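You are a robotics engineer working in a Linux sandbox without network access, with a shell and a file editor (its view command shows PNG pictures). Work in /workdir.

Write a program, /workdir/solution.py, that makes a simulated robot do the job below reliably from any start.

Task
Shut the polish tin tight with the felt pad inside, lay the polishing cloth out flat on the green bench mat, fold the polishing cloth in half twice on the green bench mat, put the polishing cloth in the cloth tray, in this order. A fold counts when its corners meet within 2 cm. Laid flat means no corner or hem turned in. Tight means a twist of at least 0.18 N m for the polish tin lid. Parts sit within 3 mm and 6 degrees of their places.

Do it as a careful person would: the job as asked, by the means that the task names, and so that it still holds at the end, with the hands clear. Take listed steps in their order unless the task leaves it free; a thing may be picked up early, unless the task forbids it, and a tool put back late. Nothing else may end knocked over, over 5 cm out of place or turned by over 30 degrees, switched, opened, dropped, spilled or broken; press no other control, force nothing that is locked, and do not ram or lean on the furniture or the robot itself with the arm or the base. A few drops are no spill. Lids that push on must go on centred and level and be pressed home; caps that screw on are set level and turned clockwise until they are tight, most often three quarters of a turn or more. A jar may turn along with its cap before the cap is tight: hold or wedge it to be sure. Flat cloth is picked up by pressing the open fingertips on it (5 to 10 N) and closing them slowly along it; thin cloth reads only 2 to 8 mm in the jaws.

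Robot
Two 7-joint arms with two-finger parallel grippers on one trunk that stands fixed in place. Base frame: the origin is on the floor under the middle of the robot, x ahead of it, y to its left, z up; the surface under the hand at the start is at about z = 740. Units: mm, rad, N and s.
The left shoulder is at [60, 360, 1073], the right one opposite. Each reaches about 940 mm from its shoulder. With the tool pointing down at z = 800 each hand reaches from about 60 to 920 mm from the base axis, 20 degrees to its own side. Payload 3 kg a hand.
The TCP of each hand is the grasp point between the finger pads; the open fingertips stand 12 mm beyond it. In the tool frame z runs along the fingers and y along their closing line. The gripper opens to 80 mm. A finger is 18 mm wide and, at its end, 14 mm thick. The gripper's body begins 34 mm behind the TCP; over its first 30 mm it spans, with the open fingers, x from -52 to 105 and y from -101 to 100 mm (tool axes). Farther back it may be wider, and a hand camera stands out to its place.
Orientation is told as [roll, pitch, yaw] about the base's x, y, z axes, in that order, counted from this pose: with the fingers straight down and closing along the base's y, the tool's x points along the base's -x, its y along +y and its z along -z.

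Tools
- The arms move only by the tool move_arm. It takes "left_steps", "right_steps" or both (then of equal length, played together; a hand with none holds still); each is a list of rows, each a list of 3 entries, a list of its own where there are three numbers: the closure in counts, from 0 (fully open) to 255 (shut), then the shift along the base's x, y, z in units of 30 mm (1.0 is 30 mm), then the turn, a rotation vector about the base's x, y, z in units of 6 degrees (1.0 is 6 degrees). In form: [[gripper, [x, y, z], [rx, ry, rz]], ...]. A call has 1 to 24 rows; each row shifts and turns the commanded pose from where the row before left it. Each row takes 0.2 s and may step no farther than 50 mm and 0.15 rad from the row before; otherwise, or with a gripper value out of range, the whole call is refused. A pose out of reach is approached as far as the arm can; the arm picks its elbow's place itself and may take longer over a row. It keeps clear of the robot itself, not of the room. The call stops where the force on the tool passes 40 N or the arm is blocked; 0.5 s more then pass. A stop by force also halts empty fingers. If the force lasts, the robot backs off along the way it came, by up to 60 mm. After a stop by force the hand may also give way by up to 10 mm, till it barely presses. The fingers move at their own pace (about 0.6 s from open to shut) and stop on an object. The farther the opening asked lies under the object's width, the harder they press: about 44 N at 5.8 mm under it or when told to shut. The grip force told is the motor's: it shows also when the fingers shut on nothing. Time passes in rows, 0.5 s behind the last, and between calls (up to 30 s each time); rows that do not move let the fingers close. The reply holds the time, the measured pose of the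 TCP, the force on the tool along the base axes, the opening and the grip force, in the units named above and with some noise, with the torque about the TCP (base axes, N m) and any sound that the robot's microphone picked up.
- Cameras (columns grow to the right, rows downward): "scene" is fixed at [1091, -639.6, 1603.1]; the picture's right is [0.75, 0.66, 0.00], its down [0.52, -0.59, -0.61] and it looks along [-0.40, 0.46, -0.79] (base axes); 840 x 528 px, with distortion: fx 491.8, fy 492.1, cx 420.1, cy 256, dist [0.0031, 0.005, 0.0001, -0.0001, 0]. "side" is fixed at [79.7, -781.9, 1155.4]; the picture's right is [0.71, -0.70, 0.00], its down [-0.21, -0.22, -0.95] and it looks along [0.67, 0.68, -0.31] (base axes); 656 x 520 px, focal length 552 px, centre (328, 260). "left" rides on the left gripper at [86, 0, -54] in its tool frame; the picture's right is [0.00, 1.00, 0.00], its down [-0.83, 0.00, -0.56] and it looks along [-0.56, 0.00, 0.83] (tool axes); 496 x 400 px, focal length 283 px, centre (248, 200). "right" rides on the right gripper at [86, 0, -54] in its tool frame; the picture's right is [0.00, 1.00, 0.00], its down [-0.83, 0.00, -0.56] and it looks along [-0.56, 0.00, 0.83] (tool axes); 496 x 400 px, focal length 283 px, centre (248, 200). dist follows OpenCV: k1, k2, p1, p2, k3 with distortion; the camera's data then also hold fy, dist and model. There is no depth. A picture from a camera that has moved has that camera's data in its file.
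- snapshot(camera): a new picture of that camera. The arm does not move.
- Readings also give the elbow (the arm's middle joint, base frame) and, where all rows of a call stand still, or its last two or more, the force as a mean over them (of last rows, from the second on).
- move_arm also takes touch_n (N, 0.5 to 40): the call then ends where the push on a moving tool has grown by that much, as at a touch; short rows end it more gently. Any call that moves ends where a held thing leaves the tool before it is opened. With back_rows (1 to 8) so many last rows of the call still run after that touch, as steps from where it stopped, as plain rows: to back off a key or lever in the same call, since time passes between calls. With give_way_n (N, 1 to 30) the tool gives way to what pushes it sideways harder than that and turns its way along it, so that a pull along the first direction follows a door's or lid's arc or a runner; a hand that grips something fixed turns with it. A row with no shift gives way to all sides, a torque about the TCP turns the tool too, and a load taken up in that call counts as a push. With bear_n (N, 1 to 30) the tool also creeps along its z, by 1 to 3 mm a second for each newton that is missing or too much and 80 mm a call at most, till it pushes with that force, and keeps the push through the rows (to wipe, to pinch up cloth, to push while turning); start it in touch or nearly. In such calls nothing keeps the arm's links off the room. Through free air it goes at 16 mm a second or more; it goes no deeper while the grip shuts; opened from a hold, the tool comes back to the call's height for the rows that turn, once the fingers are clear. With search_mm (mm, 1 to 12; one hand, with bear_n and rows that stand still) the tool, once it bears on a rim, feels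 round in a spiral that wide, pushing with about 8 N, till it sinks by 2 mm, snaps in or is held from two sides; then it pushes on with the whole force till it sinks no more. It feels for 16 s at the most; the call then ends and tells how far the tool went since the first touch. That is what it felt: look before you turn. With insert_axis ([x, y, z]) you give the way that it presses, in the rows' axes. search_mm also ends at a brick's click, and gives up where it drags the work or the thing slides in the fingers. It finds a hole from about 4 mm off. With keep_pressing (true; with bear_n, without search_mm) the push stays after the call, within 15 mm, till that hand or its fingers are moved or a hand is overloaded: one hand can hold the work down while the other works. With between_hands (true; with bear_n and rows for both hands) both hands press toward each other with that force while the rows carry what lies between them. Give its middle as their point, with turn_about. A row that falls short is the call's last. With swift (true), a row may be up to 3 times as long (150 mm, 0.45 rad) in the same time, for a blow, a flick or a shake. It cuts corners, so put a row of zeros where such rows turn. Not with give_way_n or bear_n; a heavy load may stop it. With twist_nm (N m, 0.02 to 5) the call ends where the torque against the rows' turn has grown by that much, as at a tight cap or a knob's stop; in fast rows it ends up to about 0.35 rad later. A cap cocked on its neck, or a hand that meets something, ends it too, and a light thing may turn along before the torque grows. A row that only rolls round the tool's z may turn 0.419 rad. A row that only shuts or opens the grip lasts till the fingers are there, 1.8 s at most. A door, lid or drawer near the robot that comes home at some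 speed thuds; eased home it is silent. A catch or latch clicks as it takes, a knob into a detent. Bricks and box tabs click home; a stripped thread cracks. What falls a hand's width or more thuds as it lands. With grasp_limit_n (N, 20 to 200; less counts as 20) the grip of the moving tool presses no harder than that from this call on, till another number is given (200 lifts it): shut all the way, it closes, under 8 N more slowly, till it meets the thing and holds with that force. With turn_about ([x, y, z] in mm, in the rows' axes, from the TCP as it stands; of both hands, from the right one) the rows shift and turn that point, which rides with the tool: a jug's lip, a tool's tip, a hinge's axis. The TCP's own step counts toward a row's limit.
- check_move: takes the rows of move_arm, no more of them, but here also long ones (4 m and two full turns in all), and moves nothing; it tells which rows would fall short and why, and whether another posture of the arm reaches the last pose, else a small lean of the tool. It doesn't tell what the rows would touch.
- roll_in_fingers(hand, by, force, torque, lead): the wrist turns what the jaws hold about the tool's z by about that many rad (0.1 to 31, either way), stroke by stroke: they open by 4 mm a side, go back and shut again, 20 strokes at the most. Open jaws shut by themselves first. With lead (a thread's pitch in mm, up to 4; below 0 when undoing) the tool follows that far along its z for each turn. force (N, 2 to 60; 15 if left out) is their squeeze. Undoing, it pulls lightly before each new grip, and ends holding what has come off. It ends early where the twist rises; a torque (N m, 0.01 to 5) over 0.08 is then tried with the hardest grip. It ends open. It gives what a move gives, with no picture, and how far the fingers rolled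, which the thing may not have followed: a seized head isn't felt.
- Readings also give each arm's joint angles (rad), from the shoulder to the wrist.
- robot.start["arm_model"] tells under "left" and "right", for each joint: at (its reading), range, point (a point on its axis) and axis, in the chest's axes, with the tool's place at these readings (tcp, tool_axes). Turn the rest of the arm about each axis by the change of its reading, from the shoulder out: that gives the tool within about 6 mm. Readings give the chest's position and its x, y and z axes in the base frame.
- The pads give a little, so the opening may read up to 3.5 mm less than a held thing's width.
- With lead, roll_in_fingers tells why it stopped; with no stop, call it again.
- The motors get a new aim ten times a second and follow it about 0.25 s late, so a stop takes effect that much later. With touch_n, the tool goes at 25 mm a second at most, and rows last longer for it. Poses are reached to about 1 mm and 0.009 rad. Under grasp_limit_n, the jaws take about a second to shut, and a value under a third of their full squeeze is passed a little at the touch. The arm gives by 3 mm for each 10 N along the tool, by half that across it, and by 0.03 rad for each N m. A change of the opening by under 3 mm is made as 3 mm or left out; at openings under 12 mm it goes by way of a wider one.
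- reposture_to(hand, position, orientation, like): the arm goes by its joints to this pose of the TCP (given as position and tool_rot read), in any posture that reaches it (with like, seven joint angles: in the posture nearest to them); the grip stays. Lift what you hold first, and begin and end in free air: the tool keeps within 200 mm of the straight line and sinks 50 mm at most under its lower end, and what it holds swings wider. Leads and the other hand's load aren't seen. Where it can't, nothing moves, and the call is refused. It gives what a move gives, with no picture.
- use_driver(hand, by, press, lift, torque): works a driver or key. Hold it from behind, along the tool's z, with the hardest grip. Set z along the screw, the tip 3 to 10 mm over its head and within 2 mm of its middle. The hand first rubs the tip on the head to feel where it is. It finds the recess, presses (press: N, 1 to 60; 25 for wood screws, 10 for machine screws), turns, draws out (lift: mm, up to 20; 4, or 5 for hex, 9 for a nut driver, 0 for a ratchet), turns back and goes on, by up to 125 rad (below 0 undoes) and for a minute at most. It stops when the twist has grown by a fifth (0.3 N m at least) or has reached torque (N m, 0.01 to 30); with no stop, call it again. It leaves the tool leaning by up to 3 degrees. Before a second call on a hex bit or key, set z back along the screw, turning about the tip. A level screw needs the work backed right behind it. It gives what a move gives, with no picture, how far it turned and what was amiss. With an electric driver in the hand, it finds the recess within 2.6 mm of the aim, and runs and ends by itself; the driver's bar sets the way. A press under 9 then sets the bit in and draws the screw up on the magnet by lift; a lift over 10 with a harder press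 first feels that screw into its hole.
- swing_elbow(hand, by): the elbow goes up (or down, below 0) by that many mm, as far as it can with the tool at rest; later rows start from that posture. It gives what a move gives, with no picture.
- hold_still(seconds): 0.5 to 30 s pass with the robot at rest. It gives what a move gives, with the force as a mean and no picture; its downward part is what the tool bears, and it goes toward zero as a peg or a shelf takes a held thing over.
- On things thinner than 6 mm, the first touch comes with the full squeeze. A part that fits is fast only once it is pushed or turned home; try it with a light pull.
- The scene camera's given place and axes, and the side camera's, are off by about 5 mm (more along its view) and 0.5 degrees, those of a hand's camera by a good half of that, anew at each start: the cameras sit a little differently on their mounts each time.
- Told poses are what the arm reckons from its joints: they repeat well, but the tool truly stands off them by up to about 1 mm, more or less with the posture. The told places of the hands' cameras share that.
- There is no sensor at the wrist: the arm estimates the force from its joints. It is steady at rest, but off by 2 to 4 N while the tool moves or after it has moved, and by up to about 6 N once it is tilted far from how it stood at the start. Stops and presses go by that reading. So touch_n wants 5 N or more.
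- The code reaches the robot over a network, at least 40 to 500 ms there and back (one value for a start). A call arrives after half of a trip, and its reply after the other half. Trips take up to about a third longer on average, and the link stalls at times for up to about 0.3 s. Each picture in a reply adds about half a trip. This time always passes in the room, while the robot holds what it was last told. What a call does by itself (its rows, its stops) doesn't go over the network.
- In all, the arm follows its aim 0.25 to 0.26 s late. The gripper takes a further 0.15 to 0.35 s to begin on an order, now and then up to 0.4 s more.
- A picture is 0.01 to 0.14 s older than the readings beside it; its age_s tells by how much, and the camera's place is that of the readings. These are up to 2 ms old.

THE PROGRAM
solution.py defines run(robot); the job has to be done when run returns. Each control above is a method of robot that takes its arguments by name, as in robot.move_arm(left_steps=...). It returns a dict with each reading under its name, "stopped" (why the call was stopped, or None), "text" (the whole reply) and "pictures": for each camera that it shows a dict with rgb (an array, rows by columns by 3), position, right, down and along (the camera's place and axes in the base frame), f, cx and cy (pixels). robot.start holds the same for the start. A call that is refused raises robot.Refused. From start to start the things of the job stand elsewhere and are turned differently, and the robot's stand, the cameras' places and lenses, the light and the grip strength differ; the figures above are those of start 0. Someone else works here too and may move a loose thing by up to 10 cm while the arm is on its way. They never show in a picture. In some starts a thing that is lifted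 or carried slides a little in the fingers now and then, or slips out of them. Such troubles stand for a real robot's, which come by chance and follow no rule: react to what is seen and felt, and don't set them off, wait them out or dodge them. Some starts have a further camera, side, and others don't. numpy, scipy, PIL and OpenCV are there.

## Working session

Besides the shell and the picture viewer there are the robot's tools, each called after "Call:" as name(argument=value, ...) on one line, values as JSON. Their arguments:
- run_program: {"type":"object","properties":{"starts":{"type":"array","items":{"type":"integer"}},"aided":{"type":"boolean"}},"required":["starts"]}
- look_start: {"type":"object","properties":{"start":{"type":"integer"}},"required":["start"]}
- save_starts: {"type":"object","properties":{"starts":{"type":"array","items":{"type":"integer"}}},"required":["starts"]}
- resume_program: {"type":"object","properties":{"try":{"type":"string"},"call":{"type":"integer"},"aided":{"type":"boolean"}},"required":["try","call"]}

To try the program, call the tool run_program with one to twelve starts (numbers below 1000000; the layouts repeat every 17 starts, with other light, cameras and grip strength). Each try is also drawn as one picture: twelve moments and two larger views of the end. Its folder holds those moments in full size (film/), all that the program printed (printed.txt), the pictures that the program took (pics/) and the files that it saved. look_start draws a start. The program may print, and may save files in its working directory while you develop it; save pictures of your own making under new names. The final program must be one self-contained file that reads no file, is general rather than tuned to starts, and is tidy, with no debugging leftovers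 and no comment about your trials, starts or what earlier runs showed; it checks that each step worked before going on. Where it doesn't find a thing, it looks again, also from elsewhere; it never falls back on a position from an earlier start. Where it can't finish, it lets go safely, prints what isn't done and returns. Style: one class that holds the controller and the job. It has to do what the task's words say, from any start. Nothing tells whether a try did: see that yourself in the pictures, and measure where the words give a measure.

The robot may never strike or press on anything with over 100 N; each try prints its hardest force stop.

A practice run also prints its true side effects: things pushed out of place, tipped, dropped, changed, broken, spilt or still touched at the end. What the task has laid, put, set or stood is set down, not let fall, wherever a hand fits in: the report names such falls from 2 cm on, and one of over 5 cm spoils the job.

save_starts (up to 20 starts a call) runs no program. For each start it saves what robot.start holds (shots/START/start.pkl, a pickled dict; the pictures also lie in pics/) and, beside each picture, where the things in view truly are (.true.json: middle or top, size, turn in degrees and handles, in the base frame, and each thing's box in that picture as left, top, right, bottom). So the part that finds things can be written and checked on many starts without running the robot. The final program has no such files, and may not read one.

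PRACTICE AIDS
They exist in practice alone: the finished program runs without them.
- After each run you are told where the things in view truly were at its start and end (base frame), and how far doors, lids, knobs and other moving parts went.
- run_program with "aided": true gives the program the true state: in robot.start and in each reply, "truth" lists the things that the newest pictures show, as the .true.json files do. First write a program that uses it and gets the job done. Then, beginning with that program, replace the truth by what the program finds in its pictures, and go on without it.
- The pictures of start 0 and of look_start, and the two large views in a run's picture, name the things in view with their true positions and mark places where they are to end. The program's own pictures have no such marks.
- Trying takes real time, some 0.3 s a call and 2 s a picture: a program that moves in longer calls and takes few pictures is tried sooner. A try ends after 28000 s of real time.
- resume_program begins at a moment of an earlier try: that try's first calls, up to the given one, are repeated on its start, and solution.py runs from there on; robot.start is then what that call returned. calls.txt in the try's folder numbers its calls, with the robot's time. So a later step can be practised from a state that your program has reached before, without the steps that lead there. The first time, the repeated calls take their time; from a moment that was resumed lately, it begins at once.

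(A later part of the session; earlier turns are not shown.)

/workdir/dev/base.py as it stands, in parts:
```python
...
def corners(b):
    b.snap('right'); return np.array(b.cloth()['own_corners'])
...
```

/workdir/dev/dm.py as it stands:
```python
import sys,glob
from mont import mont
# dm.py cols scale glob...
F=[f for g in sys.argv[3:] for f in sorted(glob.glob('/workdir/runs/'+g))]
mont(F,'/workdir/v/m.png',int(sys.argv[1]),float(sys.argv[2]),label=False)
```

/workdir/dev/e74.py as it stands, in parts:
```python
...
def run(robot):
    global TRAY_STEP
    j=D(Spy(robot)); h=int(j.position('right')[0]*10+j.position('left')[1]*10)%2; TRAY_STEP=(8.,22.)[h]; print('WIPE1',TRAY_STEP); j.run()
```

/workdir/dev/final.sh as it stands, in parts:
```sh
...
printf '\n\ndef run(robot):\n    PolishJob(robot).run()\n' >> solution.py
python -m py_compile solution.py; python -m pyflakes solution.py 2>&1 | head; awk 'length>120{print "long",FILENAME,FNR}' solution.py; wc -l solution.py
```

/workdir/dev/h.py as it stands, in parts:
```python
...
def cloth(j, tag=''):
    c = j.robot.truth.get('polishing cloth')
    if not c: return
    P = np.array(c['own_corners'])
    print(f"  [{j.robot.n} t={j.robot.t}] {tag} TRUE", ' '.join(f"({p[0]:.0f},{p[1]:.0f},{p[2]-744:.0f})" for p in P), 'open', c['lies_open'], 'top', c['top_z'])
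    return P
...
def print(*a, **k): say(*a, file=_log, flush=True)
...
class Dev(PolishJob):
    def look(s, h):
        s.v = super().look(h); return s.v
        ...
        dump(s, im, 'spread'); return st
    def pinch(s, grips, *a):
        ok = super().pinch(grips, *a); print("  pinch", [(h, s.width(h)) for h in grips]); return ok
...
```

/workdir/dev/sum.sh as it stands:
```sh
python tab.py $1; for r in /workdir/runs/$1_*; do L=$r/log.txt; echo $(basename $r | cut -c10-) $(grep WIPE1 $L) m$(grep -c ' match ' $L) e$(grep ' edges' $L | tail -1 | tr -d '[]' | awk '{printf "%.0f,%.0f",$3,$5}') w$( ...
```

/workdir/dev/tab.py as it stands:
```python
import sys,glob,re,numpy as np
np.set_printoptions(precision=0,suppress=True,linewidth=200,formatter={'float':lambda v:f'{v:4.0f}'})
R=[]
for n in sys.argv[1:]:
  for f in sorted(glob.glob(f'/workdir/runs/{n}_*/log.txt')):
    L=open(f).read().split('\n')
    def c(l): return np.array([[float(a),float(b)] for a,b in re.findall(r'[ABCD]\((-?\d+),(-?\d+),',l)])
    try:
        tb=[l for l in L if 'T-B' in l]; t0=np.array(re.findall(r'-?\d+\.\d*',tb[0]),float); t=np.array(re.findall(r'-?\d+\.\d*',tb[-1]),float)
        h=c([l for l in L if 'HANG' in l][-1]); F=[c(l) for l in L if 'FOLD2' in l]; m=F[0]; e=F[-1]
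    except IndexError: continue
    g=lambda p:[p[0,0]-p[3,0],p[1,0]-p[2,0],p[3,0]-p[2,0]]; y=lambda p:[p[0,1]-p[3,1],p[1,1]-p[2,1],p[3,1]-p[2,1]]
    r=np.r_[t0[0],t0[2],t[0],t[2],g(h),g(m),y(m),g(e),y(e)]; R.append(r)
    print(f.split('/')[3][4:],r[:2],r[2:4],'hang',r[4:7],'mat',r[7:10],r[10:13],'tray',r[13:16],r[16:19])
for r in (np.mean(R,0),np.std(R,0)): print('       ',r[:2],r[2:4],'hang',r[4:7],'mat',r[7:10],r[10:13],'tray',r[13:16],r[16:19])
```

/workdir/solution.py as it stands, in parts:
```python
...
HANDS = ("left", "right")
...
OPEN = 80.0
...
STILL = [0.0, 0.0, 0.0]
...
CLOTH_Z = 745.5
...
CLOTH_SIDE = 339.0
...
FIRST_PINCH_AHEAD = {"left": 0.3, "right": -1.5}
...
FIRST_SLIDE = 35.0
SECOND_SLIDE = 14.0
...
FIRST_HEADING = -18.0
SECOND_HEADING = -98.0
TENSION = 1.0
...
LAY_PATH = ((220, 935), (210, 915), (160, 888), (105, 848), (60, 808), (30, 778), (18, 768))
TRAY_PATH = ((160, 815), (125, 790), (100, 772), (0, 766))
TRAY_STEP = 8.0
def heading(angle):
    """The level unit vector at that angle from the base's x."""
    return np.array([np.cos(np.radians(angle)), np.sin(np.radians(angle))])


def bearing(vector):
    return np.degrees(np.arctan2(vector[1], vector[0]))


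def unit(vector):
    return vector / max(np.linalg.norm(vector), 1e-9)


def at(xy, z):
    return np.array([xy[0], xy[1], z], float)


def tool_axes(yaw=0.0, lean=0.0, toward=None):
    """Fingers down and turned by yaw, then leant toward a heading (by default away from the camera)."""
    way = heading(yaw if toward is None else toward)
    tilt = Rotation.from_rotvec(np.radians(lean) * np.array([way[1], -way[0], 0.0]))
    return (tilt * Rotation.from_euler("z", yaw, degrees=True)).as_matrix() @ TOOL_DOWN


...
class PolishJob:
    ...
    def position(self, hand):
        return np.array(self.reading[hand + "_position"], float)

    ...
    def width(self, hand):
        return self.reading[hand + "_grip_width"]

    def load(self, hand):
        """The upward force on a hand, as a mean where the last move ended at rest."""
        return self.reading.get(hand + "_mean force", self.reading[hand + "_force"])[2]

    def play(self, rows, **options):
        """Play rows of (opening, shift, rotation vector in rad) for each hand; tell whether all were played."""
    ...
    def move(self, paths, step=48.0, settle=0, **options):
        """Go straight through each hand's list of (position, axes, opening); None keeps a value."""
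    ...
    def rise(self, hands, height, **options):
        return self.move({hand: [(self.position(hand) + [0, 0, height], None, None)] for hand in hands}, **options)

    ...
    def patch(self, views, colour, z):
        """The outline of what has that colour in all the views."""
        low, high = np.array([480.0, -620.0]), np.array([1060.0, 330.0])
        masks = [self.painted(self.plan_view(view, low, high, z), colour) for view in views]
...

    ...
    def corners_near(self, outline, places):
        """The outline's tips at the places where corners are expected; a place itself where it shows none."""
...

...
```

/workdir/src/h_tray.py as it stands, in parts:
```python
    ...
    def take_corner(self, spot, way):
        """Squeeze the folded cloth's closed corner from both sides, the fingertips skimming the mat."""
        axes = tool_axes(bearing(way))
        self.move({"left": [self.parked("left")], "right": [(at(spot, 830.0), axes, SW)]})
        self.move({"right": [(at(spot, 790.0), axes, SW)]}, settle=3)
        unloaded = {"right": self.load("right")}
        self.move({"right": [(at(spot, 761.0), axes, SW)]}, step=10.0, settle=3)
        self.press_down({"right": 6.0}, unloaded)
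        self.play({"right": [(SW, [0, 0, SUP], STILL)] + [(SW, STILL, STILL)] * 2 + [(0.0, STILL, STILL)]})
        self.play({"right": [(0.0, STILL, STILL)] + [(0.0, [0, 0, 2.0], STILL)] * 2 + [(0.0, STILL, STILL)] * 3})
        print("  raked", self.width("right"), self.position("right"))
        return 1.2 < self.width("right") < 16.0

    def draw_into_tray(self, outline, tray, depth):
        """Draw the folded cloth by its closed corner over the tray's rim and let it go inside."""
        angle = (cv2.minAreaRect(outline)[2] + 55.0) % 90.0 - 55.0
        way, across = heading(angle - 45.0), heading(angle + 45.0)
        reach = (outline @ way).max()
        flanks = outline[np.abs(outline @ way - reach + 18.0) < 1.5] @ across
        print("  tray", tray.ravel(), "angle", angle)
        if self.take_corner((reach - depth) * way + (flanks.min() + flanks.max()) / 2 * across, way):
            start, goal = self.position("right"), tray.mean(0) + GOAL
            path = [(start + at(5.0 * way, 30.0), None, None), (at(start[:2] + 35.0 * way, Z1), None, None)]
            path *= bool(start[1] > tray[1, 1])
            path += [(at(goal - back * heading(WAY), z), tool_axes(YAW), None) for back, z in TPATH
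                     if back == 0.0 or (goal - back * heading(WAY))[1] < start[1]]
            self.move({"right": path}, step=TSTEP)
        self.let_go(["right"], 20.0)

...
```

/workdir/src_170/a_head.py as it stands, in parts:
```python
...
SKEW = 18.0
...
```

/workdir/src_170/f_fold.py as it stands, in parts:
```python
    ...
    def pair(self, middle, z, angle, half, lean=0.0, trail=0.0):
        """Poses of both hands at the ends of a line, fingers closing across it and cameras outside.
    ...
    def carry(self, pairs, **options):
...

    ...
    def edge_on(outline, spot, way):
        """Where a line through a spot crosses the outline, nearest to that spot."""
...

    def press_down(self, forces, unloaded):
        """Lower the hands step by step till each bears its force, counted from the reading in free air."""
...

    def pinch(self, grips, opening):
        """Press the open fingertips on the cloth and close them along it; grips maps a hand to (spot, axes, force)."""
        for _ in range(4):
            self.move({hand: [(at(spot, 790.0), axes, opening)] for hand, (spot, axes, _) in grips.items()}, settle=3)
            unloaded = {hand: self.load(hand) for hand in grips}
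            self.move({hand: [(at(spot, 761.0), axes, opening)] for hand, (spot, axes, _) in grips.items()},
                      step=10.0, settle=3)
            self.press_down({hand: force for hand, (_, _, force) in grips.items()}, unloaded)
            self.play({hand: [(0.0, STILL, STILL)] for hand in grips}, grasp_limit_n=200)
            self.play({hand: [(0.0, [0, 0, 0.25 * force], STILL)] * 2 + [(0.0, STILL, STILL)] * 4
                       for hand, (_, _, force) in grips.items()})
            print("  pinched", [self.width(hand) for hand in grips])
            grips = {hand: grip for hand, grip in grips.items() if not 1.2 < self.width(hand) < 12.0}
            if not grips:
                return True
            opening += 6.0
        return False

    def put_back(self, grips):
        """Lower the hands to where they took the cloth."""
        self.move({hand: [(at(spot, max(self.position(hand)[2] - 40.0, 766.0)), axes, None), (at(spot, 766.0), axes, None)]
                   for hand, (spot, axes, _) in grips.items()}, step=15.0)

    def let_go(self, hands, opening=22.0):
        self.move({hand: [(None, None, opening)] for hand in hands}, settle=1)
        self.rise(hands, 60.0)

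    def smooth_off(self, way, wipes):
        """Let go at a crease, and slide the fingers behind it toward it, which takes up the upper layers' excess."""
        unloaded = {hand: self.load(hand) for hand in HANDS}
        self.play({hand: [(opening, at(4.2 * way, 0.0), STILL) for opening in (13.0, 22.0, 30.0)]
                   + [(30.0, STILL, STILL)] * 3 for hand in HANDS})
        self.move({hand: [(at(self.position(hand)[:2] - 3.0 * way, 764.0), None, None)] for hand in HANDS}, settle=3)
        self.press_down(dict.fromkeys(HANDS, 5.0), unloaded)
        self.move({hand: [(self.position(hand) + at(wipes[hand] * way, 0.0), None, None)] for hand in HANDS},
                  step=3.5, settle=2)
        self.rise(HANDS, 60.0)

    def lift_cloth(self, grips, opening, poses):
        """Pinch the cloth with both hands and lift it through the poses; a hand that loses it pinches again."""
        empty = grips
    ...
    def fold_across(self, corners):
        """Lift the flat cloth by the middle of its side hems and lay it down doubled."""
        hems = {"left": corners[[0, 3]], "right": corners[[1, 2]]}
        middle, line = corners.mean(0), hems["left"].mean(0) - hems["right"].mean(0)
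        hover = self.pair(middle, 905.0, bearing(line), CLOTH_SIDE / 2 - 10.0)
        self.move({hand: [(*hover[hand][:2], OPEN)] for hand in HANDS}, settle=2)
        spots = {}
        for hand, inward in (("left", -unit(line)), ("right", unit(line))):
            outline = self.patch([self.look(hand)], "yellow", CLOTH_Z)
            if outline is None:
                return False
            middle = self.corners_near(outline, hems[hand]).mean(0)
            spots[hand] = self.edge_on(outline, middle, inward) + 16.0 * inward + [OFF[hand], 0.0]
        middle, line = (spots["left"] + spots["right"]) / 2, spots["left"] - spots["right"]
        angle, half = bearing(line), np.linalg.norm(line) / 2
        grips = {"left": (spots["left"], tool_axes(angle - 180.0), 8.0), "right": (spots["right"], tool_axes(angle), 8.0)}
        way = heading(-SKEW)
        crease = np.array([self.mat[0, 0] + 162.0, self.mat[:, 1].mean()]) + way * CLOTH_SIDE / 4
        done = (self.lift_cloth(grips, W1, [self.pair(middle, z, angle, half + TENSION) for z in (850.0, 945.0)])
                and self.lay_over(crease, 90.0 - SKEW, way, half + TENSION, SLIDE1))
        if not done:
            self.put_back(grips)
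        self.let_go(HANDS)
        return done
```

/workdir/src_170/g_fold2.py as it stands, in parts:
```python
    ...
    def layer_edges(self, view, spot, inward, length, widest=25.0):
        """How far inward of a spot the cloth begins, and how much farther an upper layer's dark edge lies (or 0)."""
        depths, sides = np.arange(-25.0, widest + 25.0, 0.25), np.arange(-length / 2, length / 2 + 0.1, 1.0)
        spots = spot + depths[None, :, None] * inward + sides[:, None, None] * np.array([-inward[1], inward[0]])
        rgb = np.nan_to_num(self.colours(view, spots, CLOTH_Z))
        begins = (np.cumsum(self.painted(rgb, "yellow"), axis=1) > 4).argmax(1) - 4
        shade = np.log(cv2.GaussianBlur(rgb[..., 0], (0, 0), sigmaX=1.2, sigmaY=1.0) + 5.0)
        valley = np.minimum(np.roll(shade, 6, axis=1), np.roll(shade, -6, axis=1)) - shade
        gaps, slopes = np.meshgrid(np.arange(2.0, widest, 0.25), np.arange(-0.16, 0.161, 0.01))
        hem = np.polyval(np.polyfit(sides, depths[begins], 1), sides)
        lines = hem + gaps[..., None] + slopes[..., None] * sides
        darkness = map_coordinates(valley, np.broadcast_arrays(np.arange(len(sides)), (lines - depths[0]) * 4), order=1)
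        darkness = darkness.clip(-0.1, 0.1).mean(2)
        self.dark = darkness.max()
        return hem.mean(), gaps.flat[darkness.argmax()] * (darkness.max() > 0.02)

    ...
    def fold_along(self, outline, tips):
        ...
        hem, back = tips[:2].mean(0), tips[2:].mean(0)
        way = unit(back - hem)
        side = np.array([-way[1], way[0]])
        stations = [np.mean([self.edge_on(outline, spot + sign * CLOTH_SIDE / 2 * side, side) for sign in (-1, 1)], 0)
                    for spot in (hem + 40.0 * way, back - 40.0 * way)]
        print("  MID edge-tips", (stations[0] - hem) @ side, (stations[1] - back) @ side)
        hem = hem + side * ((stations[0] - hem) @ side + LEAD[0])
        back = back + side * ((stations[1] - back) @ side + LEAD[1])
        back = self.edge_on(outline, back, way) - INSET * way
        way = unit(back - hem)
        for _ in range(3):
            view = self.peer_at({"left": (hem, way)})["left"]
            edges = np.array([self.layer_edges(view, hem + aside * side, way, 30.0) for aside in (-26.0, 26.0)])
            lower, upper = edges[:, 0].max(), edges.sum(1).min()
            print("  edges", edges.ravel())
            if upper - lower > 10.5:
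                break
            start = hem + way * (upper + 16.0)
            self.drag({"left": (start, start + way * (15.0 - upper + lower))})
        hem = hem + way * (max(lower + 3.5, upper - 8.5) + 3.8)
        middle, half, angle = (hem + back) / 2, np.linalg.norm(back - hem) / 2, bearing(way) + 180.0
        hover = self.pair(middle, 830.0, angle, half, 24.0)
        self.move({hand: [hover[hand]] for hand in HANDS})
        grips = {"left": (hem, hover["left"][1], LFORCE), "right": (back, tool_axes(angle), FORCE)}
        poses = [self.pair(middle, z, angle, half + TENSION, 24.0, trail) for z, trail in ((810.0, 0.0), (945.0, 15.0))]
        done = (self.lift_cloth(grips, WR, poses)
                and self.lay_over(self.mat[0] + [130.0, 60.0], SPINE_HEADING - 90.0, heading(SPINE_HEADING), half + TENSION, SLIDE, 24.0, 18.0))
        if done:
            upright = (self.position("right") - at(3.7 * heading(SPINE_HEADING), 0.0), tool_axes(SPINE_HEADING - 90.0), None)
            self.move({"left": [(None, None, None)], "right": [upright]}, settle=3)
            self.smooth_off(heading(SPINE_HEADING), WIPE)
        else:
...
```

```bash
cd /workdir; rm fallback_171.py; python - <<'P'
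def sub(f, a, b):
    s=open('src/'+f).read(); assert a in s, (f,a); open('src/'+f,'w').write(s.replace(a,b))
s=open('src/f_fold.py').read()
i=s.index('    def pinch(')
s=s[:i]+'''    def pinch(self, grips, opening):
        """Press the open fingertips on the cloth and close them along it; grips maps a hand to (spot, axes, force)."""
        self.move({hand: [(at(spot, 790.0), axes, opening)] for hand, (spot, axes, _) in grips.items()}, settle=3)
        unloaded = {hand: self.load(hand) for hand in grips}
        self.move({hand: [(at(spot, 761.0), axes, opening)] for hand, (spot, axes, _) in grips.items()}, 10.0, 3)
        self.press_down({hand: force for hand, (_, _, force) in grips.items()}, unloaded)
        self.play({hand: [(0.0, STILL, STILL)] for hand in grips}, grasp_limit_n=200)
        self.play({hand: [(0.0, [0, 0, 0.25 * force], STILL)] * 2 + [(0.0, STILL, STILL)] * 4
                   for hand, (_, _, force) in grips.items()})
        print("  pinched", [self.width(hand) for hand in grips])

    def holds_cloth(self, hand):
        return self.opening[hand] == 0.0 and 1.2 < self.width(hand) < 16.0

    def put_back(self, grips):
        """Lower the hands to where they took the cloth."""
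        self.move({hand: [(at(spot, z), axes, None) for z in (max(self.position(hand)[2] - 40.0, 766.0), 766.0)]
                   for hand, (spot, axes, _) in grips.items()}, step=15.0)

    def let_go(self, hands, opening=22.0):
        self.move({hand: [(None, None, opening)] for hand in hands}, settle=1)
        self.rise(hands, 60.0)

    def lift_cloth(self, grips, opening, poses, tries):
        """Pinch the cloth with both hands and lift it through the poses; an empty hand pinches again, wider."""
        empty = grips
        for attempt in range(tries):
            self.pinch(empty, opening + 6.0 * attempt)
            if all(map(self.holds_cloth, HANDS)):
                if self.carry(poses, step=20.0):
                    return True
                self.put_back(grips)
            empty = {hand: grip for hand, grip in grips.items() if not self.holds_cloth(hand)}
            if not empty:
                break
        return False

    def lay_over(self, crease, direction, half, slide, *leans):
        """Draw the hanging cloth over the mat, so that its layers trail out taut, till its crease is at a place."""
        angle = (direction + 90.0) % 180.0
        way, along = heading(direction), heading(angle)
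        poses = [self.pair(crease - back * way + np.interp(back, [18, 105], [0, slide]) * along, z, angle, half, *leans)
                 for back, z in LAY_PATH]
        return self.carry(poses[:1], step=25.0, settle=3) and self.carry(poses[1:], step=18.0)

    def fold_across(self, corners):
        """Lift the flat cloth by the middle of its side hems and lay it down doubled."""
        hems = {"left": corners[[0, 3]], "right": corners[[1, 2]]}
        middle, line = corners.mean(0), hems["left"].mean(0) - hems["right"].mean(0)
        hover = self.pair(middle, 905.0, bearing(line), CLOTH_SIDE / 2 - 10.0)
        self.move({hand: [(*hover[hand][:2], OPEN)] for hand in HANDS}, settle=2)
        spots = {}
        for hand, inward in (("left", -unit(line)), ("right", unit(line))):
            outline = self.patch([self.look(hand)], "yellow", CLOTH_Z)
            if outline is None:
                return False
            middle = self.corners_near(outline, hems[hand]).mean(0)
            spots[hand] = self.edge_on(outline, middle, inward) + 16.0 * inward + [FIRST_PINCH_AHEAD[hand], 0.0]
        middle, line = (spots["left"] + spots["right"]) / 2, spots["left"] - spots["right"]
        angle, half = bearing(line), np.linalg.norm(line) / 2 + TENSION
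        grips = {"left": (spots["left"], tool_axes(angle - 180.0), 8.0),
                 "right": (spots["right"], tool_axes(angle), 8.0)}
        crease = np.array([self.mat[0, 0] + 162.0, self.mat[:, 1].mean()]) + heading(FIRST_HEADING) * CLOTH_SIDE / 4
        done = (self.lift_cloth(grips, 58.0, [self.pair(middle, z, angle, half) for z in (850.0, 945.0)], 1)
                and self.lay_over(crease, FIRST_HEADING, half, FIRST_SLIDE))
        if not done:
            self.put_back(grips)
        self.let_go(HANDS)
        return done
'''
open('src/f_fold.py','w').write(s)
sub('g_fold2.py',"        self.dark = darkness.max()\n","")
sub('g_fold2.py','heading(-SKEW)','heading(FIRST_HEADING)')
sub('g_fold2.py','LEAD[0]','SECOND_PINCH_ASIDE["left"]'); sub('g_fold2.py','LEAD[1]','SECOND_PINCH_ASIDE["right"]')
sub('g_fold2.py','INSET * way','12.0 * way')
s=open('src/g_fold2.py').read()
i=s.index('        grips = {"left": (hem, hover')
s=s[:i]+'''        grips = {"left": (hem, hover["left"][1], 10.0), "right": (back, tool_axes(angle), 14.0)}
        poses = [self.pair(middle, z, angle, half + TENSION, 24.0, trail) for z, trail in ((810.0, 0.0), (945.0, 15.0))]
        done = (self.lift_cloth(grips, 49.0, poses, 4)
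                and self.lay_over(self.mat[0] + [130.0, 60.0], SECOND_HEADING, half + TENSION, SECOND_SLIDE, 24, 18))
        if done:
            self.smooth_off(heading(SECOND_HEADING))
        else:
            self.put_back(grips)
            self.let_go(HANDS)
        return done

    def smooth_off(self, way):
        """Let go at a crease, and slide the fingers behind it toward it, which takes up the upper layers' excess."""
        upright = (self.position("right") - at(3.7 * way, 0.0), tool_axes(bearing(way) - 90.0), None)
        self.move({"left": [(None, None, None)], "right": [upright]}, settle=3)
        unloaded = {hand: self.load(hand) for hand in HANDS}
        self.play({hand: [(opening, at(4.2 * way, 0.0), STILL) for opening in (13.0, 22.0, 30.0)]
                   + [(30.0, STILL, STILL)] * 3 for hand in HANDS})
        self.move({hand: [(at(self.position(hand)[:2] - 3.0 * way, 764.0), None, None)] for hand in HANDS}, settle=3)
        self.press_down(dict.fromkeys(HANDS, 5.0), unloaded)
        self.move({hand: [(self.position(hand) + at(stroke * way, 0.0), None, None)]
                   for hand, stroke in (("left", 8.5), ("right", 10.0))}, step=3.5, settle=2)
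        self.rise(HANDS, 60.0)
'''
open('src/g_fold2.py','w').write(s)
s=open('src/h_tray.py').read()
s=s.replace('SUP','1.8').replace('SW','58.0').replace('GOAL','[62.0, -84.0]').replace('Z1','805.0').replace('heading(WAY)','heading(-60.0)').replace('tool_axes(YAW)','tool_axes(-43.0)').replace('TPATH','TRAY_PATH').replace('TSTEP','TRAY_STEP')
s=s.replace('return 1.2 < self.width("right") < 16.0','return self.holds_cloth("right")')
open('src/h_tray.py','w').write(s)
P
cat > dev/names.py <<'E'
import ast,sys,builtins,re
src=open('/workdir/solution.py').read(); t=ast.parse(src)
defs=set(dir(builtins)); attrs=set()
for n in ast.walk(t):
    if isinstance(n,ast.Name) and isinstance(n.ctx,ast.Store): defs.add(n.id)
    elif isinstance(n,ast.arg): defs.add(n.arg)
    elif isinstance(n,(ast.FunctionDef,ast.ClassDef)): defs.add(n.name); attrs.add(n.name)
    elif isinstance(n,ast.alias): defs.add((n.asname or n.name).split('.')[0])
    elif isinstance(n,ast.ExceptHandler) and n.name: defs.add(n.name)
    elif isinstance(n,ast.Attribute) and isinstance(n.ctx,ast.Store): attrs.add(n.attr)
used={n.id for n in ast.walk(t) if isinstance(n,ast.Name) and isinstance(n.ctx,ast.Load)}
print('undefined',used-defs, {a for a in re.findall(r'\bself\.(\w+)',src) if a not in attrs})
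print('unused',[d for d in defs-set(dir(builtins)) if len(re.findall(r'\b'+d+r'\b',src))==1])
E
sed -i 's/python -m pyflakes solution.py 2>&1 | head;/python dev\/names.py;/' dev/final.sh; dev/final.sh; cp solution.py fallback_172.py; cd dev; ./var.sh e74.py 103 'TIN_TOO=0;SECOND_PINCH_ASIDE=dict(left=-1.,right=5.)'; python names.py; grep -n "def pinch" -A1 h.py; cat ../runs/171_start154/calls.txt | tail -4
```

```text
undefined set() set()
unused ['__init__', 'TABLE_Z', 'PACKET_Z']
959 solution.py
undefined set() set()
unused ['__getattr__', 'TABLE_Z', 'survey', 'keep', 'shot', 'PACKET_Z']
60:    def pinch(s, grips, *a):
61-        ok = super().pinch(grips, *a); print("  pinch", [(h, s.width(h)) for h in grips]); return ok
46 97.3 s move_arm
47 97.6 s snapshot
48 101.7 s move_arm
49 101.9 s snapshot
```

Call:
run_program(starts=[154,155,156,157,158,159,160,161,162,163,164,165], aided=true)

```text
start 154: the program ran to its end; ended at 345 s after 169 calls; force stops 0; side effects: none; picture: runs/172_start154/film.png
truly, at the start (base frame, mm): polish tin middle [687.0, 235.0, 760.0], turned -112.0 degrees; felt pad middle [807.0, 321.0, 746.0], turned -122.0 degrees; polish tin lid middle [805.0, 237.0, 746.0], turned -76.0 degrees; polishing cloth middle [765.0, -29.0, 759.0], its own corners [[660.0, 30.0, 745.0], [696.0, -147.0, 745.0], [853.0, -96.0, 745.0], [822.0, 88.0, 745.0]], 33% lying open; green bench mat top [765.0, -50.0, 744.0], turned -90.0 degrees; cloth tray top [765.0, -415.0, 744.0], turned -90.0 degrees; cloth tray middle [765.0, -415.0, 755.0], turned -90.0 degrees
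truly, at the end (base frame, mm): polish tin middle [687.0, 235.0, 760.0], turned -112.0 degrees; felt pad middle [807.0, 321.0, 746.0], turned -122.0 degrees; polish tin lid middle [805.0, 237.0, 746.0], turned -76.0 degrees; polishing cloth middle [764.0, -417.0, 749.0], its own corners [[679.0, -333.0, 750.0], [683.0, -334.0, 746.0], [698.0, -330.0, 747.0], [689.0, -331.0, 748.0]], 25% lying open; green bench mat top [765.0, -50.0, 744.0], turned -90.0 degrees; cloth tray top [765.0, -415.0, 744.0], turned -90.0 degrees; cloth tray middle [765.0, -415.0, 755.0], turned -90.0 degrees

start 155: the program ran to its end; ended at 288 s after 159 calls; force stops 0; side effects: none; picture: runs/172_start155/film.png
truly, at the start (base frame, mm): polish tin middle [633.0, 241.0, 760.0], turned -107.0 degrees; felt pad middle [719.0, 248.0, 746.0], turned -114.0 degrees; polish tin lid middle [827.0, 230.0, 746.0], turned -102.0 degrees; polishing cloth middle [765.0, -29.0, 759.0], its own corners [[660.0, 30.0, 745.0], [696.0, -147.0, 745.0], [853.0, -96.0, 745.0], [822.0, 88.0, 745.0]], 33% lying open; green bench mat top [765.0, -50.0, 744.0], turned -90.0 degrees; cloth tray top [765.0, -415.0, 744.0], turned -90.0 degrees; cloth tray middle [765.0, -415.0, 755.0], turned -90.0 degrees
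truly, at the end (base frame, mm): polish tin middle [633.0, 241.0, 760.0], turned -107.0 degrees; felt pad middle [719.0, 248.0, 746.0], turned -114.0 degrees; polish tin lid middle [827.0, 230.0, 746.0], turned -102.0 degrees; polishing cloth middle [761.0, -418.0, 749.0], its own corners [[681.0, -337.0, 750.0], [676.0, -330.0, 746.0], [689.0, -330.0, 747.0], [695.0, -333.0, 748.0]], 25% lying open; green bench mat top [765.0, -50.0, 744.0], turned -90.0 degrees; cloth tray top [765.0, -415.0, 744.0], turned -90.0 degrees; cloth tray middle [765.0, -415.0, 755.0], turned -90.0 degrees

start 156: the program ran to its end; ended at 289 s after 153 calls; force stops 0; side effects: none; picture: runs/172_start156/film.png
truly, at the start (base frame, mm): polish tin middle [674.0, 214.0, 760.0], turned -89.0 degrees; felt pad middle [747.0, 285.0, 746.0], turned -83.0 degrees; polish tin lid middle [827.0, 219.0, 746.0], turned -91.0 degrees; polishing cloth middle [765.0, -29.0, 759.0], its own corners [[660.0, 30.0, 745.0], [696.0, -147.0, 745.0], [853.0, -96.0, 745.0], [822.0, 88.0, 745.0]], 33% lying open; green bench mat top [765.0, -50.0, 744.0], turned -90.0 degrees; cloth tray top [765.0, -415.0, 744.0], turned -90.0 degrees
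truly, at the end (base frame, mm): polish tin middle [674.0, 214.0, 760.0], turned -89.0 degrees; felt pad middle [747.0, 285.0, 746.0], turned -83.0 degrees; polish tin lid middle [827.0, 219.0, 746.0], turned -91.0 degrees; polishing cloth middle [770.0, -420.0, 752.0], its own corners [[704.0, -326.0, 750.0], [702.0, -323.0, 746.0], [717.0, -323.0, 747.0], [718.0, -321.0, 750.0]], 25% lying open; green bench mat top [765.0, -50.0, 744.0], turned -90.0 degrees; cloth tray top [765.0, -415.0, 744.0], turned -90.0 degrees; cloth tray middle [765.0, -415.0, 755.0], turned -90.0 degrees

start 157: the program ran to its end; ended at 346 s after 174 calls; force stops 0; side effects: none; picture: runs/172_start157/film.png
truly, at the start (base frame, mm): polish tin middle [658.0, 248.0, 760.0], turned -102.0 degrees; felt pad middle [732.0, 352.0, 746.0], turned -63.0 degrees; polish tin lid middle [756.0, 230.0, 746.0], turned -118.0 degrees; polishing cloth middle [765.0, -29.0, 759.0], its own corners [[660.0, 30.0, 745.0], [696.0, -147.0, 745.0], [853.0, -96.0, 745.0], [822.0, 88.0, 745.0]], 33% lying open; green bench mat top [765.0, -50.0, 744.0], turned -90.0 degrees; cloth tray top [765.0, -415.0, 744.0], turned -90.0 degrees
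truly, at the end (base frame, mm): polish tin middle [658.0, 248.0, 760.0], turned -102.0 degrees; felt pad middle [732.0, 352.0, 746.0], turned -63.0 degrees; polish tin lid middle [756.0, 230.0, 746.0], turned -118.0 degrees; polishing cloth middle [761.0, -414.0, 749.0], its own corners [[677.0, -337.0, 750.0], [679.0, -333.0, 745.0], [690.0, -329.0, 747.0], [689.0, -328.0, 748.0]], 25% lying open; green bench mat top [765.0, -50.0, 744.0], turned -90.0 degrees; cloth tray top [765.0, -415.0, 744.0], turned -90.0 degrees; cloth tray middle [765.0, -415.0, 755.0], turned -90.0 degrees

start 158: the program ran to its end; ended at 270 s after 156 calls; force stops 1, the hardest at 40 N; side effects: none; picture: runs/172_start158/film.png
truly, at the start (base frame, mm): polish tin middle [634.0, 258.0, 760.0], turned -80.0 degrees; felt pad middle [857.0, 350.0, 746.0], turned -60.0 degrees; polish tin lid middle [848.0, 232.0, 746.0], turned -92.0 degrees; polishing cloth middle [765.0, -29.0, 759.0], its own corners [[660.0, 30.0, 745.0], [696.0, -147.0, 745.0], [853.0, -96.0, 745.0], [822.0, 88.0, 745.0]], 33% lying open; green bench mat top [765.0, -50.0, 744.0], turned -90.0 degrees; cloth tray top [765.0, -415.0, 744.0], turned -90.0 degrees; cloth tray middle [765.0, -415.0, 755.0], turned -90.0 degrees
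truly, at the end (base frame, mm): polish tin middle [634.0, 258.0, 760.0], turned -80.0 degrees; felt pad middle [857.0, 350.0, 746.0], turned -60.0 degrees; polish tin lid middle [848.0, 232.0, 746.0], turned -92.0 degrees; polishing cloth middle [759.0, -417.0, 750.0], its own corners [[678.0, -334.0, 750.0], [681.0, -336.0, 746.0], [690.0, -333.0, 746.0], [684.0, -332.0, 748.0]], 26% lying open; green bench mat top [765.0, -50.0, 744.0], turned -90.0 degrees; cloth tray top [765.0, -415.0, 744.0], turned -90.0 degrees; cloth tray middle [765.0, -415.0, 755.0], turned -90.0 degrees

start 159: the program ran to its end; ended at 300 s after 159 calls; force stops 0; side effects: none; picture: runs/172_start159/film.png
truly, at the start (base frame, mm): polish tin middle [665.0, 236.0, 760.0], turned -109.0 degrees; felt pad middle [769.0, 316.0, 746.0], turned -82.0 degrees; polish tin lid middle [804.0, 225.0, 746.0], turned -89.0 degrees; polishing cloth middle [765.0, -29.0, 759.0], its own corners [[660.0, 30.0, 745.0], [696.0, -147.0, 745.0], [853.0, -96.0, 745.0], [822.0, 88.0, 745.0]], 33% lying open; green bench mat top [765.0, -50.0, 744.0], turned -90.0 degrees; cloth tray top [765.0, -415.0, 744.0], turned -90.0 degrees
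truly, at the end (base frame, mm): polish tin middle [665.0, 236.0, 760.0], turned -109.0 degrees; felt pad middle [769.0, 316.0, 746.0], turned -82.0 degrees; polish tin lid middle [804.0, 225.0, 746.0], turned -89.0 degrees; polishing cloth middle [765.0, -418.0, 749.0], its own corners [[679.0, -344.0, 750.0], [687.0, -329.0, 746.0], [693.0, -327.0, 746.0], [694.0, -334.0, 748.0]], 25% lying open; green bench mat top [765.0, -50.0, 744.0], turned -90.0 degrees; cloth tray top [765.0, -415.0, 744.0], turned -90.0 degrees; cloth tray middle [765.0, -415.0, 755.0], turned -90.0 degrees

start 160: the program ran to its end; ended at 299 s after 168 calls; force stops 2, the hardest at 40 N; side effects: none; picture: runs/172_start160/film.png
truly, at the start (base frame, mm): polish tin middle [677.0, 254.0, 760.0], turned -60.0 degrees; felt pad middle [742.0, 377.0, 746.0], turned -62.0 degrees; polish tin lid middle [825.0, 229.0, 746.0], turned -93.0 degrees; polishing cloth middle [765.0, -29.0, 759.0], its own corners [[660.0, 30.0, 745.0], [696.0, -147.0, 745.0], [853.0, -96.0, 745.0], [822.0, 88.0, 745.0]], 33% lying open; green bench mat top [765.0, -50.0, 744.0], turned -90.0 degrees; cloth tray top [765.0, -415.0, 744.0], turned -90.0 degrees
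truly, at the end (base frame, mm): polish tin middle [677.0, 254.0, 760.0], turned -60.0 degrees; felt pad middle [742.0, 377.0, 746.0], turned -62.0 degrees; polish tin lid middle [825.0, 229.0, 746.0], turned -93.0 degrees; polishing cloth middle [768.0, -418.0, 750.0], its own corners [[709.0, -325.0, 750.0], [699.0, -323.0, 746.0], [710.0, -320.0, 747.0], [716.0, -321.0, 748.0]], 27% lying open; green bench mat top [765.0, -50.0, 744.0], turned -90.0 degrees; cloth tray top [765.0, -415.0, 744.0], turned -90.0 degrees; cloth tray middle [765.0, -415.0, 755.0], turned -90.0 degrees

start 161: the program ran to its end; ended at 322 s after 163 calls; force stops 0; side effects: none; picture: runs/172_start161/film.png
truly, at the start (base frame, mm): polish tin middle [643.0, 227.0, 760.0], turned -96.0 degrees; felt pad middle [763.0, 354.0, 746.0], turned -60.0 degrees; polish tin lid middle [762.0, 237.0, 746.0], turned -73.0 degrees; polishing cloth middle [765.0, -29.0, 759.0], its own corners [[660.0, 30.0, 745.0], [696.0, -147.0, 745.0], [853.0, -97.0, 745.0], [822.0, 87.0, 745.0]], 33% lying open; green bench mat top [765.0, -50.0, 744.0], turned -90.0 degrees; cloth tray top [765.0, -415.0, 744.0], turned -90.0 degrees; cloth tray middle [765.0, -415.0, 755.0], turned -90.0 degrees
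truly, at the end (base frame, mm): polish tin middle [643.0, 227.0, 760.0], turned -96.0 degrees; felt pad middle [763.0, 354.0, 746.0], turned -60.0 degrees; polish tin lid middle [762.0, 237.0, 746.0], turned -73.0 degrees; polishing cloth middle [770.0, -418.0, 752.0], its own corners [[708.0, -324.0, 749.0], [696.0, -323.0, 745.0], [706.0, -320.0, 746.0], [726.0, -324.0, 748.0]], 26% lying open; green bench mat top [765.0, -50.0, 744.0], turned -90.0 degrees; cloth tray top [765.0, -415.0, 744.0], turned -90.0 degrees; cloth tray middle [765.0, -415.0, 755.0], turned -90.0 degrees

start 162: the program ran to its end; ended at 287 s after 142 calls; force stops 1, the hardest at 40 N; side effects: none; picture: runs/172_start162/film.png
truly, at the start (base frame, mm): polish tin middle [662.0, 237.0, 760.0], turned -115.0 degrees; felt pad middle [740.0, 241.0, 746.0], turned -95.0 degrees; polish tin lid middle [840.0, 257.0, 746.0], turned -87.0 degrees; polishing cloth middle [765.0, -29.0, 759.0], its own corners [[660.0, 30.0, 745.0], [696.0, -147.0, 745.0], [853.0, -96.0, 745.0], [822.0, 88.0, 745.0]], 33% lying open; green bench mat top [765.0, -50.0, 744.0], turned -90.0 degrees; cloth tray top [765.0, -415.0, 744.0], turned -90.0 degrees; cloth tray middle [765.0, -415.0, 755.0], turned -90.0 degrees
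truly, at the end (base frame, mm): polish tin middle [662.0, 237.0, 760.0], turned -115.0 degrees; felt pad middle [740.0, 241.0, 746.0], turned -95.0 degrees; polish tin lid middle [840.0, 257.0, 746.0], turned -87.0 degrees; polishing cloth middle [762.0, -413.0, 749.0], its own corners [[683.0, -334.0, 750.0], [680.0, -331.0, 746.0], [686.0, -328.0, 747.0], [688.0, -330.0, 748.0]], 26% lying open; green bench mat top [765.0, -50.0, 744.0], turned -90.0 degrees; cloth tray top [765.0, -415.0, 744.0], turned -90.0 degrees; cloth tray middle [765.0, -415.0, 755.0], turned -90.0 degrees

start 163: the program ran to its end; ended at 262 s after 143 calls; force stops 0; side effects: none; picture: runs/172_start163/film.png
truly, at the start (base frame, mm): polish tin middle [641.0, 261.0, 760.0], turned -126.0 degrees; felt pad middle [688.0, 371.0, 746.0], turned -117.0 degrees; polish tin lid middle [797.0, 219.0, 746.0], turned -83.0 degrees; polishing cloth middle [765.0, -29.0, 759.0], its own corners [[660.0, 30.0, 745.0], [696.0, -147.0, 745.0], [853.0, -96.0, 745.0], [822.0, 88.0, 745.0]], 33% lying open; green bench mat top [765.0, -50.0, 744.0], turned -90.0 degrees; cloth tray top [765.0, -415.0, 744.0], turned -90.0 degrees
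truly, at the end (base frame, mm): polish tin middle [641.0, 261.0, 760.0], turned -126.0 degrees; felt pad middle [688.0, 371.0, 746.0], turned -117.0 degrees; polish tin lid middle [797.0, 219.0, 746.0], turned -83.0 degrees; polishing cloth middle [767.0, -415.0, 749.0], its own corners [[693.0, -327.0, 750.0], [698.0, -322.0, 746.0], [709.0, -322.0, 746.0], [702.0, -322.0, 747.0]], 26% lying open; green bench mat top [765.0, -50.0, 744.0], turned -90.0 degrees; cloth tray top [765.0, -415.0, 744.0], turned -90.0 degrees; cloth tray middle [765.0, -415.0, 755.0], turned -90.0 degrees

start 164: the program ran to its end; ended at 272 s after 135 calls; force stops 1, the hardest at 40 N; side effects: none; picture: runs/172_start164/film.png
truly, at the start (base frame, mm): polish tin middle [745.0, 230.0, 760.0], turned -119.0 degrees; felt pad middle [833.0, 360.0, 746.0], turned -63.0 degrees; polish tin lid middle [849.0, 232.0, 746.0], turned -77.0 degrees; polishing cloth middle [765.0, -29.0, 759.0], its own corners [[660.0, 30.0, 745.0], [696.0, -147.0, 745.0], [853.0, -97.0, 745.0], [822.0, 87.0, 745.0]], 33% lying open; green bench mat top [765.0, -50.0, 744.0], turned -90.0 degrees; cloth tray top [765.0, -415.0, 744.0], turned -90.0 degrees
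truly, at the end (base frame, mm): polish tin middle [745.0, 230.0, 760.0], turned -119.0 degrees; felt pad middle [833.0, 360.0, 746.0], turned -63.0 degrees; polish tin lid middle [849.0, 232.0, 746.0], turned -77.0 degrees; polishing cloth middle [762.0, -414.0, 749.0], its own corners [[680.0, -335.0, 750.0], [679.0, -333.0, 746.0], [690.0, -330.0, 747.0], [687.0, -329.0, 748.0]], 25% lying open; green bench mat top [765.0, -50.0, 744.0], turned -90.0 degrees; cloth tray top [765.0, -415.0, 744.0], turned -90.0 degrees; cloth tray middle [765.0, -415.0, 755.0], turned -90.0 degrees

start 165: the program ran to its end; ended at 270 s after 134 calls; force stops 1, the hardest at 40 N; side effects: none; picture: runs/172_start165/film.png
truly, at the start (base frame, mm): polish tin middle [654.0, 242.0, 760.0], turned -108.0 degrees; felt pad middle [735.0, 303.0, 746.0], turned -108.0 degrees; polish tin lid middle [850.0, 252.0, 746.0], turned -105.0 degrees; polishing cloth middle [765.0, -29.0, 759.0], its own corners [[660.0, 30.0, 745.0], [696.0, -147.0, 745.0], [853.0, -96.0, 745.0], [822.0, 88.0, 745.0]], 33% lying open; green bench mat top [765.0, -50.0, 744.0], turned -90.0 degrees; cloth tray top [765.0, -415.0, 744.0], turned -90.0 degrees; cloth tray middle [765.0, -415.0, 755.0], turned -90.0 degrees
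truly, at the end (base frame, mm): polish tin middle [654.0, 242.0, 760.0], turned -108.0 degrees; felt pad middle [735.0, 303.0, 746.0], turned -108.0 degrees; polish tin lid middle [850.0, 252.0, 746.0], turned -105.0 degrees; polishing cloth middle [764.0, -415.0, 749.0], its own corners [[682.0, -337.0, 750.0], [677.0, -337.0, 746.0], [692.0, -326.0, 747.0], [694.0, -328.0, 748.0]], 26% lying open; green bench mat top [765.0, -50.0, 744.0], turned -90.0 degrees; cloth tray top [765.0, -415.0, 744.0], turned -90.0 degrees; cloth tray middle [765.0, -415.0, 755.0], turned -90.0 degrees
```

```bash
cd /workdir/dev; bash sum.sh 172; for r in ../runs/172_*; do echo $(basename $r) $(grep WIPE1 $r/log.txt); grep stage $r/log.txt; done
```

```text
start154 [  -5   -3] [  -5   -2] hang [  -7   -5   -6] mat [  -9   -7   -6] [   1   -6   -2] tray [ -10  -14   -8] [  -3   -6   -2]
start155 [  -2   -4] [  -5   -4] hang [  -6   -7   -7] mat [ -12   -6   -5] [  -1   -5    1] tray [ -14  -13    7] [  -6   -2   -2]
start156 [  -6   -5] [  -5   -5] hang [ -11   -8    1] mat [ -15   -9   -2] [  -1   -3    2] tray [ -13  -15    0] [  -7   -2    2]
start157 [  -4   -4] [  -7   -4] hang [  -5   -6   -2] mat [ -10   -8   -1] [  -3   -5    0] tray [ -11  -11   -1] [ -10   -6    0]
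start158 [  -5   -7] [  -4   -7] hang [   4   -5  -10] mat [  -2   -8   -5] [   3   -1    1] tray [  -5   -9   -7] [  -3   -5    0]
start159 [  -5   -5] [  -4   -5] hang [  -2    2   -2] mat [  -6   -2   -4] [   0   -4   -2] tray [ -14   -6    2] [ -12   -3   -7]
start160 [  -3   -8] [  -7   -8] hang [  -3   -9   -3] mat [  -1   -7   -2] [   1   -6    1] tray [  -6  -10    6] [  -5   -4    0]
start161 [  -2   -4] [  -5   -4] hang [  -9    4   22] mat [ -11   -1   16] [   3   -6   -3] tray [ -18  -10   20] [  -2   -4   -1]
start162 [  -6   -4] [  -5   -5] hang [  -4   -1   -1] mat [  -5   -1   -1] [   1   -3   -3] tray [  -5   -5    3] [  -4   -4   -2]
start163 [  -4   -5] [  -4   -5] hang [  -7    2    0] mat [  -6   -5   -8] [  -2   -8   -3] tray [  -8  -11   -7] [  -6   -1   -1]
start164 [  -6   -7] [  -5   -7] hang [   3   -5   -8] mat [  -3   -7   -5] [  -1   -3    2] tray [  -7  -11   -3] [  -7   -5    0]
start165 [  -6   -6] [  -8   -4] hang [ -11  -11  -14] mat [ -13  -11   -8] [  -4  -10    1] tray [ -11  -13    2] [ -11  -13   -2]
        [  -4   -5] [  -5   -5] hang [  -5   -4   -2] mat [  -8   -6   -3] [  -0   -5   -0] tray [ -10  -11    1] [  -6   -5   -1]
        [   1    1] [   1    1] hang [   5    5    9] mat [   4    3    6] [   2    2    2] tray [   4    3    7] [   3    3    2]
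154 WIPE1 22.0 m2 e14,18 w 4.1 6.1 PULL [17 17 15 17 ] max 15.2 19.3 19.5 raked 2.0 0st 0slip
155 WIPE1 8.0 m2 e13,15 w 4.2 7.5 PULL [19 18 15 22] max 17.4 19.9 19.3 raked 3.9 0st 0slip
156 WIPE1 8.0 m2 e12,16 w 6.7 2.6 PULL [15 15 14 17] max 16.6 16.6 raked 3.5 0st 0slip
157 WIPE1 22.0 m2 e12,16 w 4.3 2.2 PULL [18 17 15 19] max 11.9 15.8 15.6 raked 5.4 0st 0slip
158 WIPE1 22.0 m2 e13,16 w 4.1 2.0 PULL [20 16 16 18] max 8.2 8.2 13.3 12.7 raked 0.0 raked 3.1 1st 0slip
159 WIPE1 8.0 m2 e13,17 w 4.3 7.7 PULL [18 15 14 18] max 10.4 22.4 22.4 raked 4.1 0st 0slip
160 WIPE1 8.0 m2 e14,17 w 4.2 2.8 PULL [18 17 14 20] max 9.5 17.2 raked 3.0 2st 0slip
161 WIPE1 22.0 m2 e12,16 w 2.9 PULL [12 6 5 13 ] max 17.3 30.2 raked 2.3 0st 0slip
162 WIPE1 8.0 m2 e14,16 w 3.9 2.0 PULL [19 16 14 19] max 7.3 8.3 8.3 raked 3.5 1st 0slip
163 WIPE1 8.0 m2 e13,16 w 4.3 9.3 PULL [18 16 15 19] max 14.6 17.2 raked 3.6 0st 0slip
164 WIPE1 22.0 m2 e14,16 w 3.8 2.3 PULL [18 17 16 19] max 9.2 12.0 11.6 raked 2.9 1st 0slip
165 WIPE1 22.0 m2 e12,16 w 6.2 9.5 PULL [18 13 12 22 ] max 22.4 20.7 19.3 raked 4.6 1st 0slip
172_start154 WIPE1 22.0
   stage before [-9.  2.] [-8. -5.] [-6. -1.]
   stage squeezed [-10.   2.] [-9. -4.] [-5.  0.]
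   stage arrived [-10.   0.] [-15.  -1.] [-9.  1.]
   stage released [-10.   0.] [-15.  -1.] [-9.  1.]
172_start155 WIPE1 8.0
   stage before [-12.   0.] [-7. -4.] [-5.  2.]
   stage squeezed [-14.  -4.] [-9. -3.] [ 0. -2.]
   stage arrived [-15.   0.] [-13.   4.] [ 5. -4.]
   stage released [-15.   0.] [-13.   4.] [ 5. -4.]
172_start156 WIPE1 8.0
   stage before [-15.   1.] [-9. -2.] [-1.  2.]
   stage squeezed [-14.  -1.] [-10.  -3.] [0. 1.]
   stage arrived [-14.  -4.] [-16.   0.] [1. 1.]
   stage released [-14.  -5.] [-15.   0.] [1. 2.]
172_start157 WIPE1 22.0
   stage before [-10.  -2.] [-9. -4.] [-1.  0.]
   stage squeezed [-13.  -4.] [-9. -3.] [-1.  1.]
   stage arrived [-14.  -6.] [-11.  -1.] [-1.  1.]
   stage released [-14.  -5.] [-11.  -1.] [-1.  1.]
172_start158 WIPE1 22.0
   stage before [-1.  3.] [-8.  0.] [-5.  1.]
   stage squeezed [-1.  4.] [-8.  0.] [-5.  0.]
   stage arrived [-1.  4.] [-8.  0.] [-5.  0.]
   stage released [-1.  4.] [-8.  0.] [-5.  0.]
   stage before [-1.  4.] [-8.  0.] [-5.  0.]
   stage squeezed [-5.  2.] [-9.  0.] [-6.  0.]
   stage arrived [-6.  1.] [-10.   1.] [-5.  2.]
   stage released [-6.  1.] [-10.   0.] [-6.  3.]
172_start159 WIPE1 8.0
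   stage before [-6.  1.] [-3. -3.] [-4. -1.]
   stage squeezed [-8. -3.] [-4. -3.] [-3. -3.]
   stage arrived [-18.  -6.] [-6. -1.] [-1. -7.]
   stage released [-17.  -6.] [-7.  0.] [-1. -7.]
172_start160 WIPE1 8.0
   stage before [-1.  1.] [-8. -5.] [-2.  1.]
   stage squeezed [-2.  0.] [-8. -5.] [-2.  1.]
   stage arrived [-7. -4.] [-11.  -3.] [ 6. -1.]
   stage released [-7. -4.] [-11.  -3.] [ 6. -1.]
172_start161 WIPE1 22.0
   stage before [-10.   4.] [-2. -6.] [15. -5.]
   stage squeezed [-11.   3.] [-2. -5.] [15. -4.]
   stage arrived [-18.   1.] [-10.  -4.] [20. -5.]
   stage released [-18.   0.] [-10.  -3.] [20. -4.]
172_start162 WIPE1 8.0
   stage before [-4.  1.] [-2. -2.] [-2. -2.]
   stage squeezed [-5. -2.] [-4. -2.] [-3. -2.]
   stage arrived [-5. -3.] [-7. -1.] [ 1. -2.]
   stage released [-5. -3.] [-7. -1.] [ 1. -2.]
172_start163 WIPE1 8.0
   stage before [-6. -1.] [-6. -7.] [-8. -2.]
   stage squeezed [-7. -1.] [-6. -6.] [-8. -3.]
   stage arrived [-9. -6.] [-11.   0.] [-7.  0.]
   stage released [-9. -5.] [-11.   0.] [-7.  0.]
172_start164 WIPE1 22.0
   stage before [-3.  0.] [-7. -3.] [-5.  2.]
   stage squeezed [-5. -2.] [-8. -3.] [-5.  1.]
   stage arrived [-8. -4.] [-12.   0.] [-3.  1.]
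   stage released [-8. -3.] [-12.   0.] [-3.  1.]
172_start165 WIPE1 22.0
   stage before [-14.  -2.] [-13.  -9.] [-8.  2.]
   stage squeezed [-13.  -4.] [-13.  -9.] [-7.  1.]
   stage arrived [-14.  -5.] [-17.  -8.] [ 3. -3.]
   stage released [-14.  -5.] [-17.  -8.] [ 3. -3.]
```

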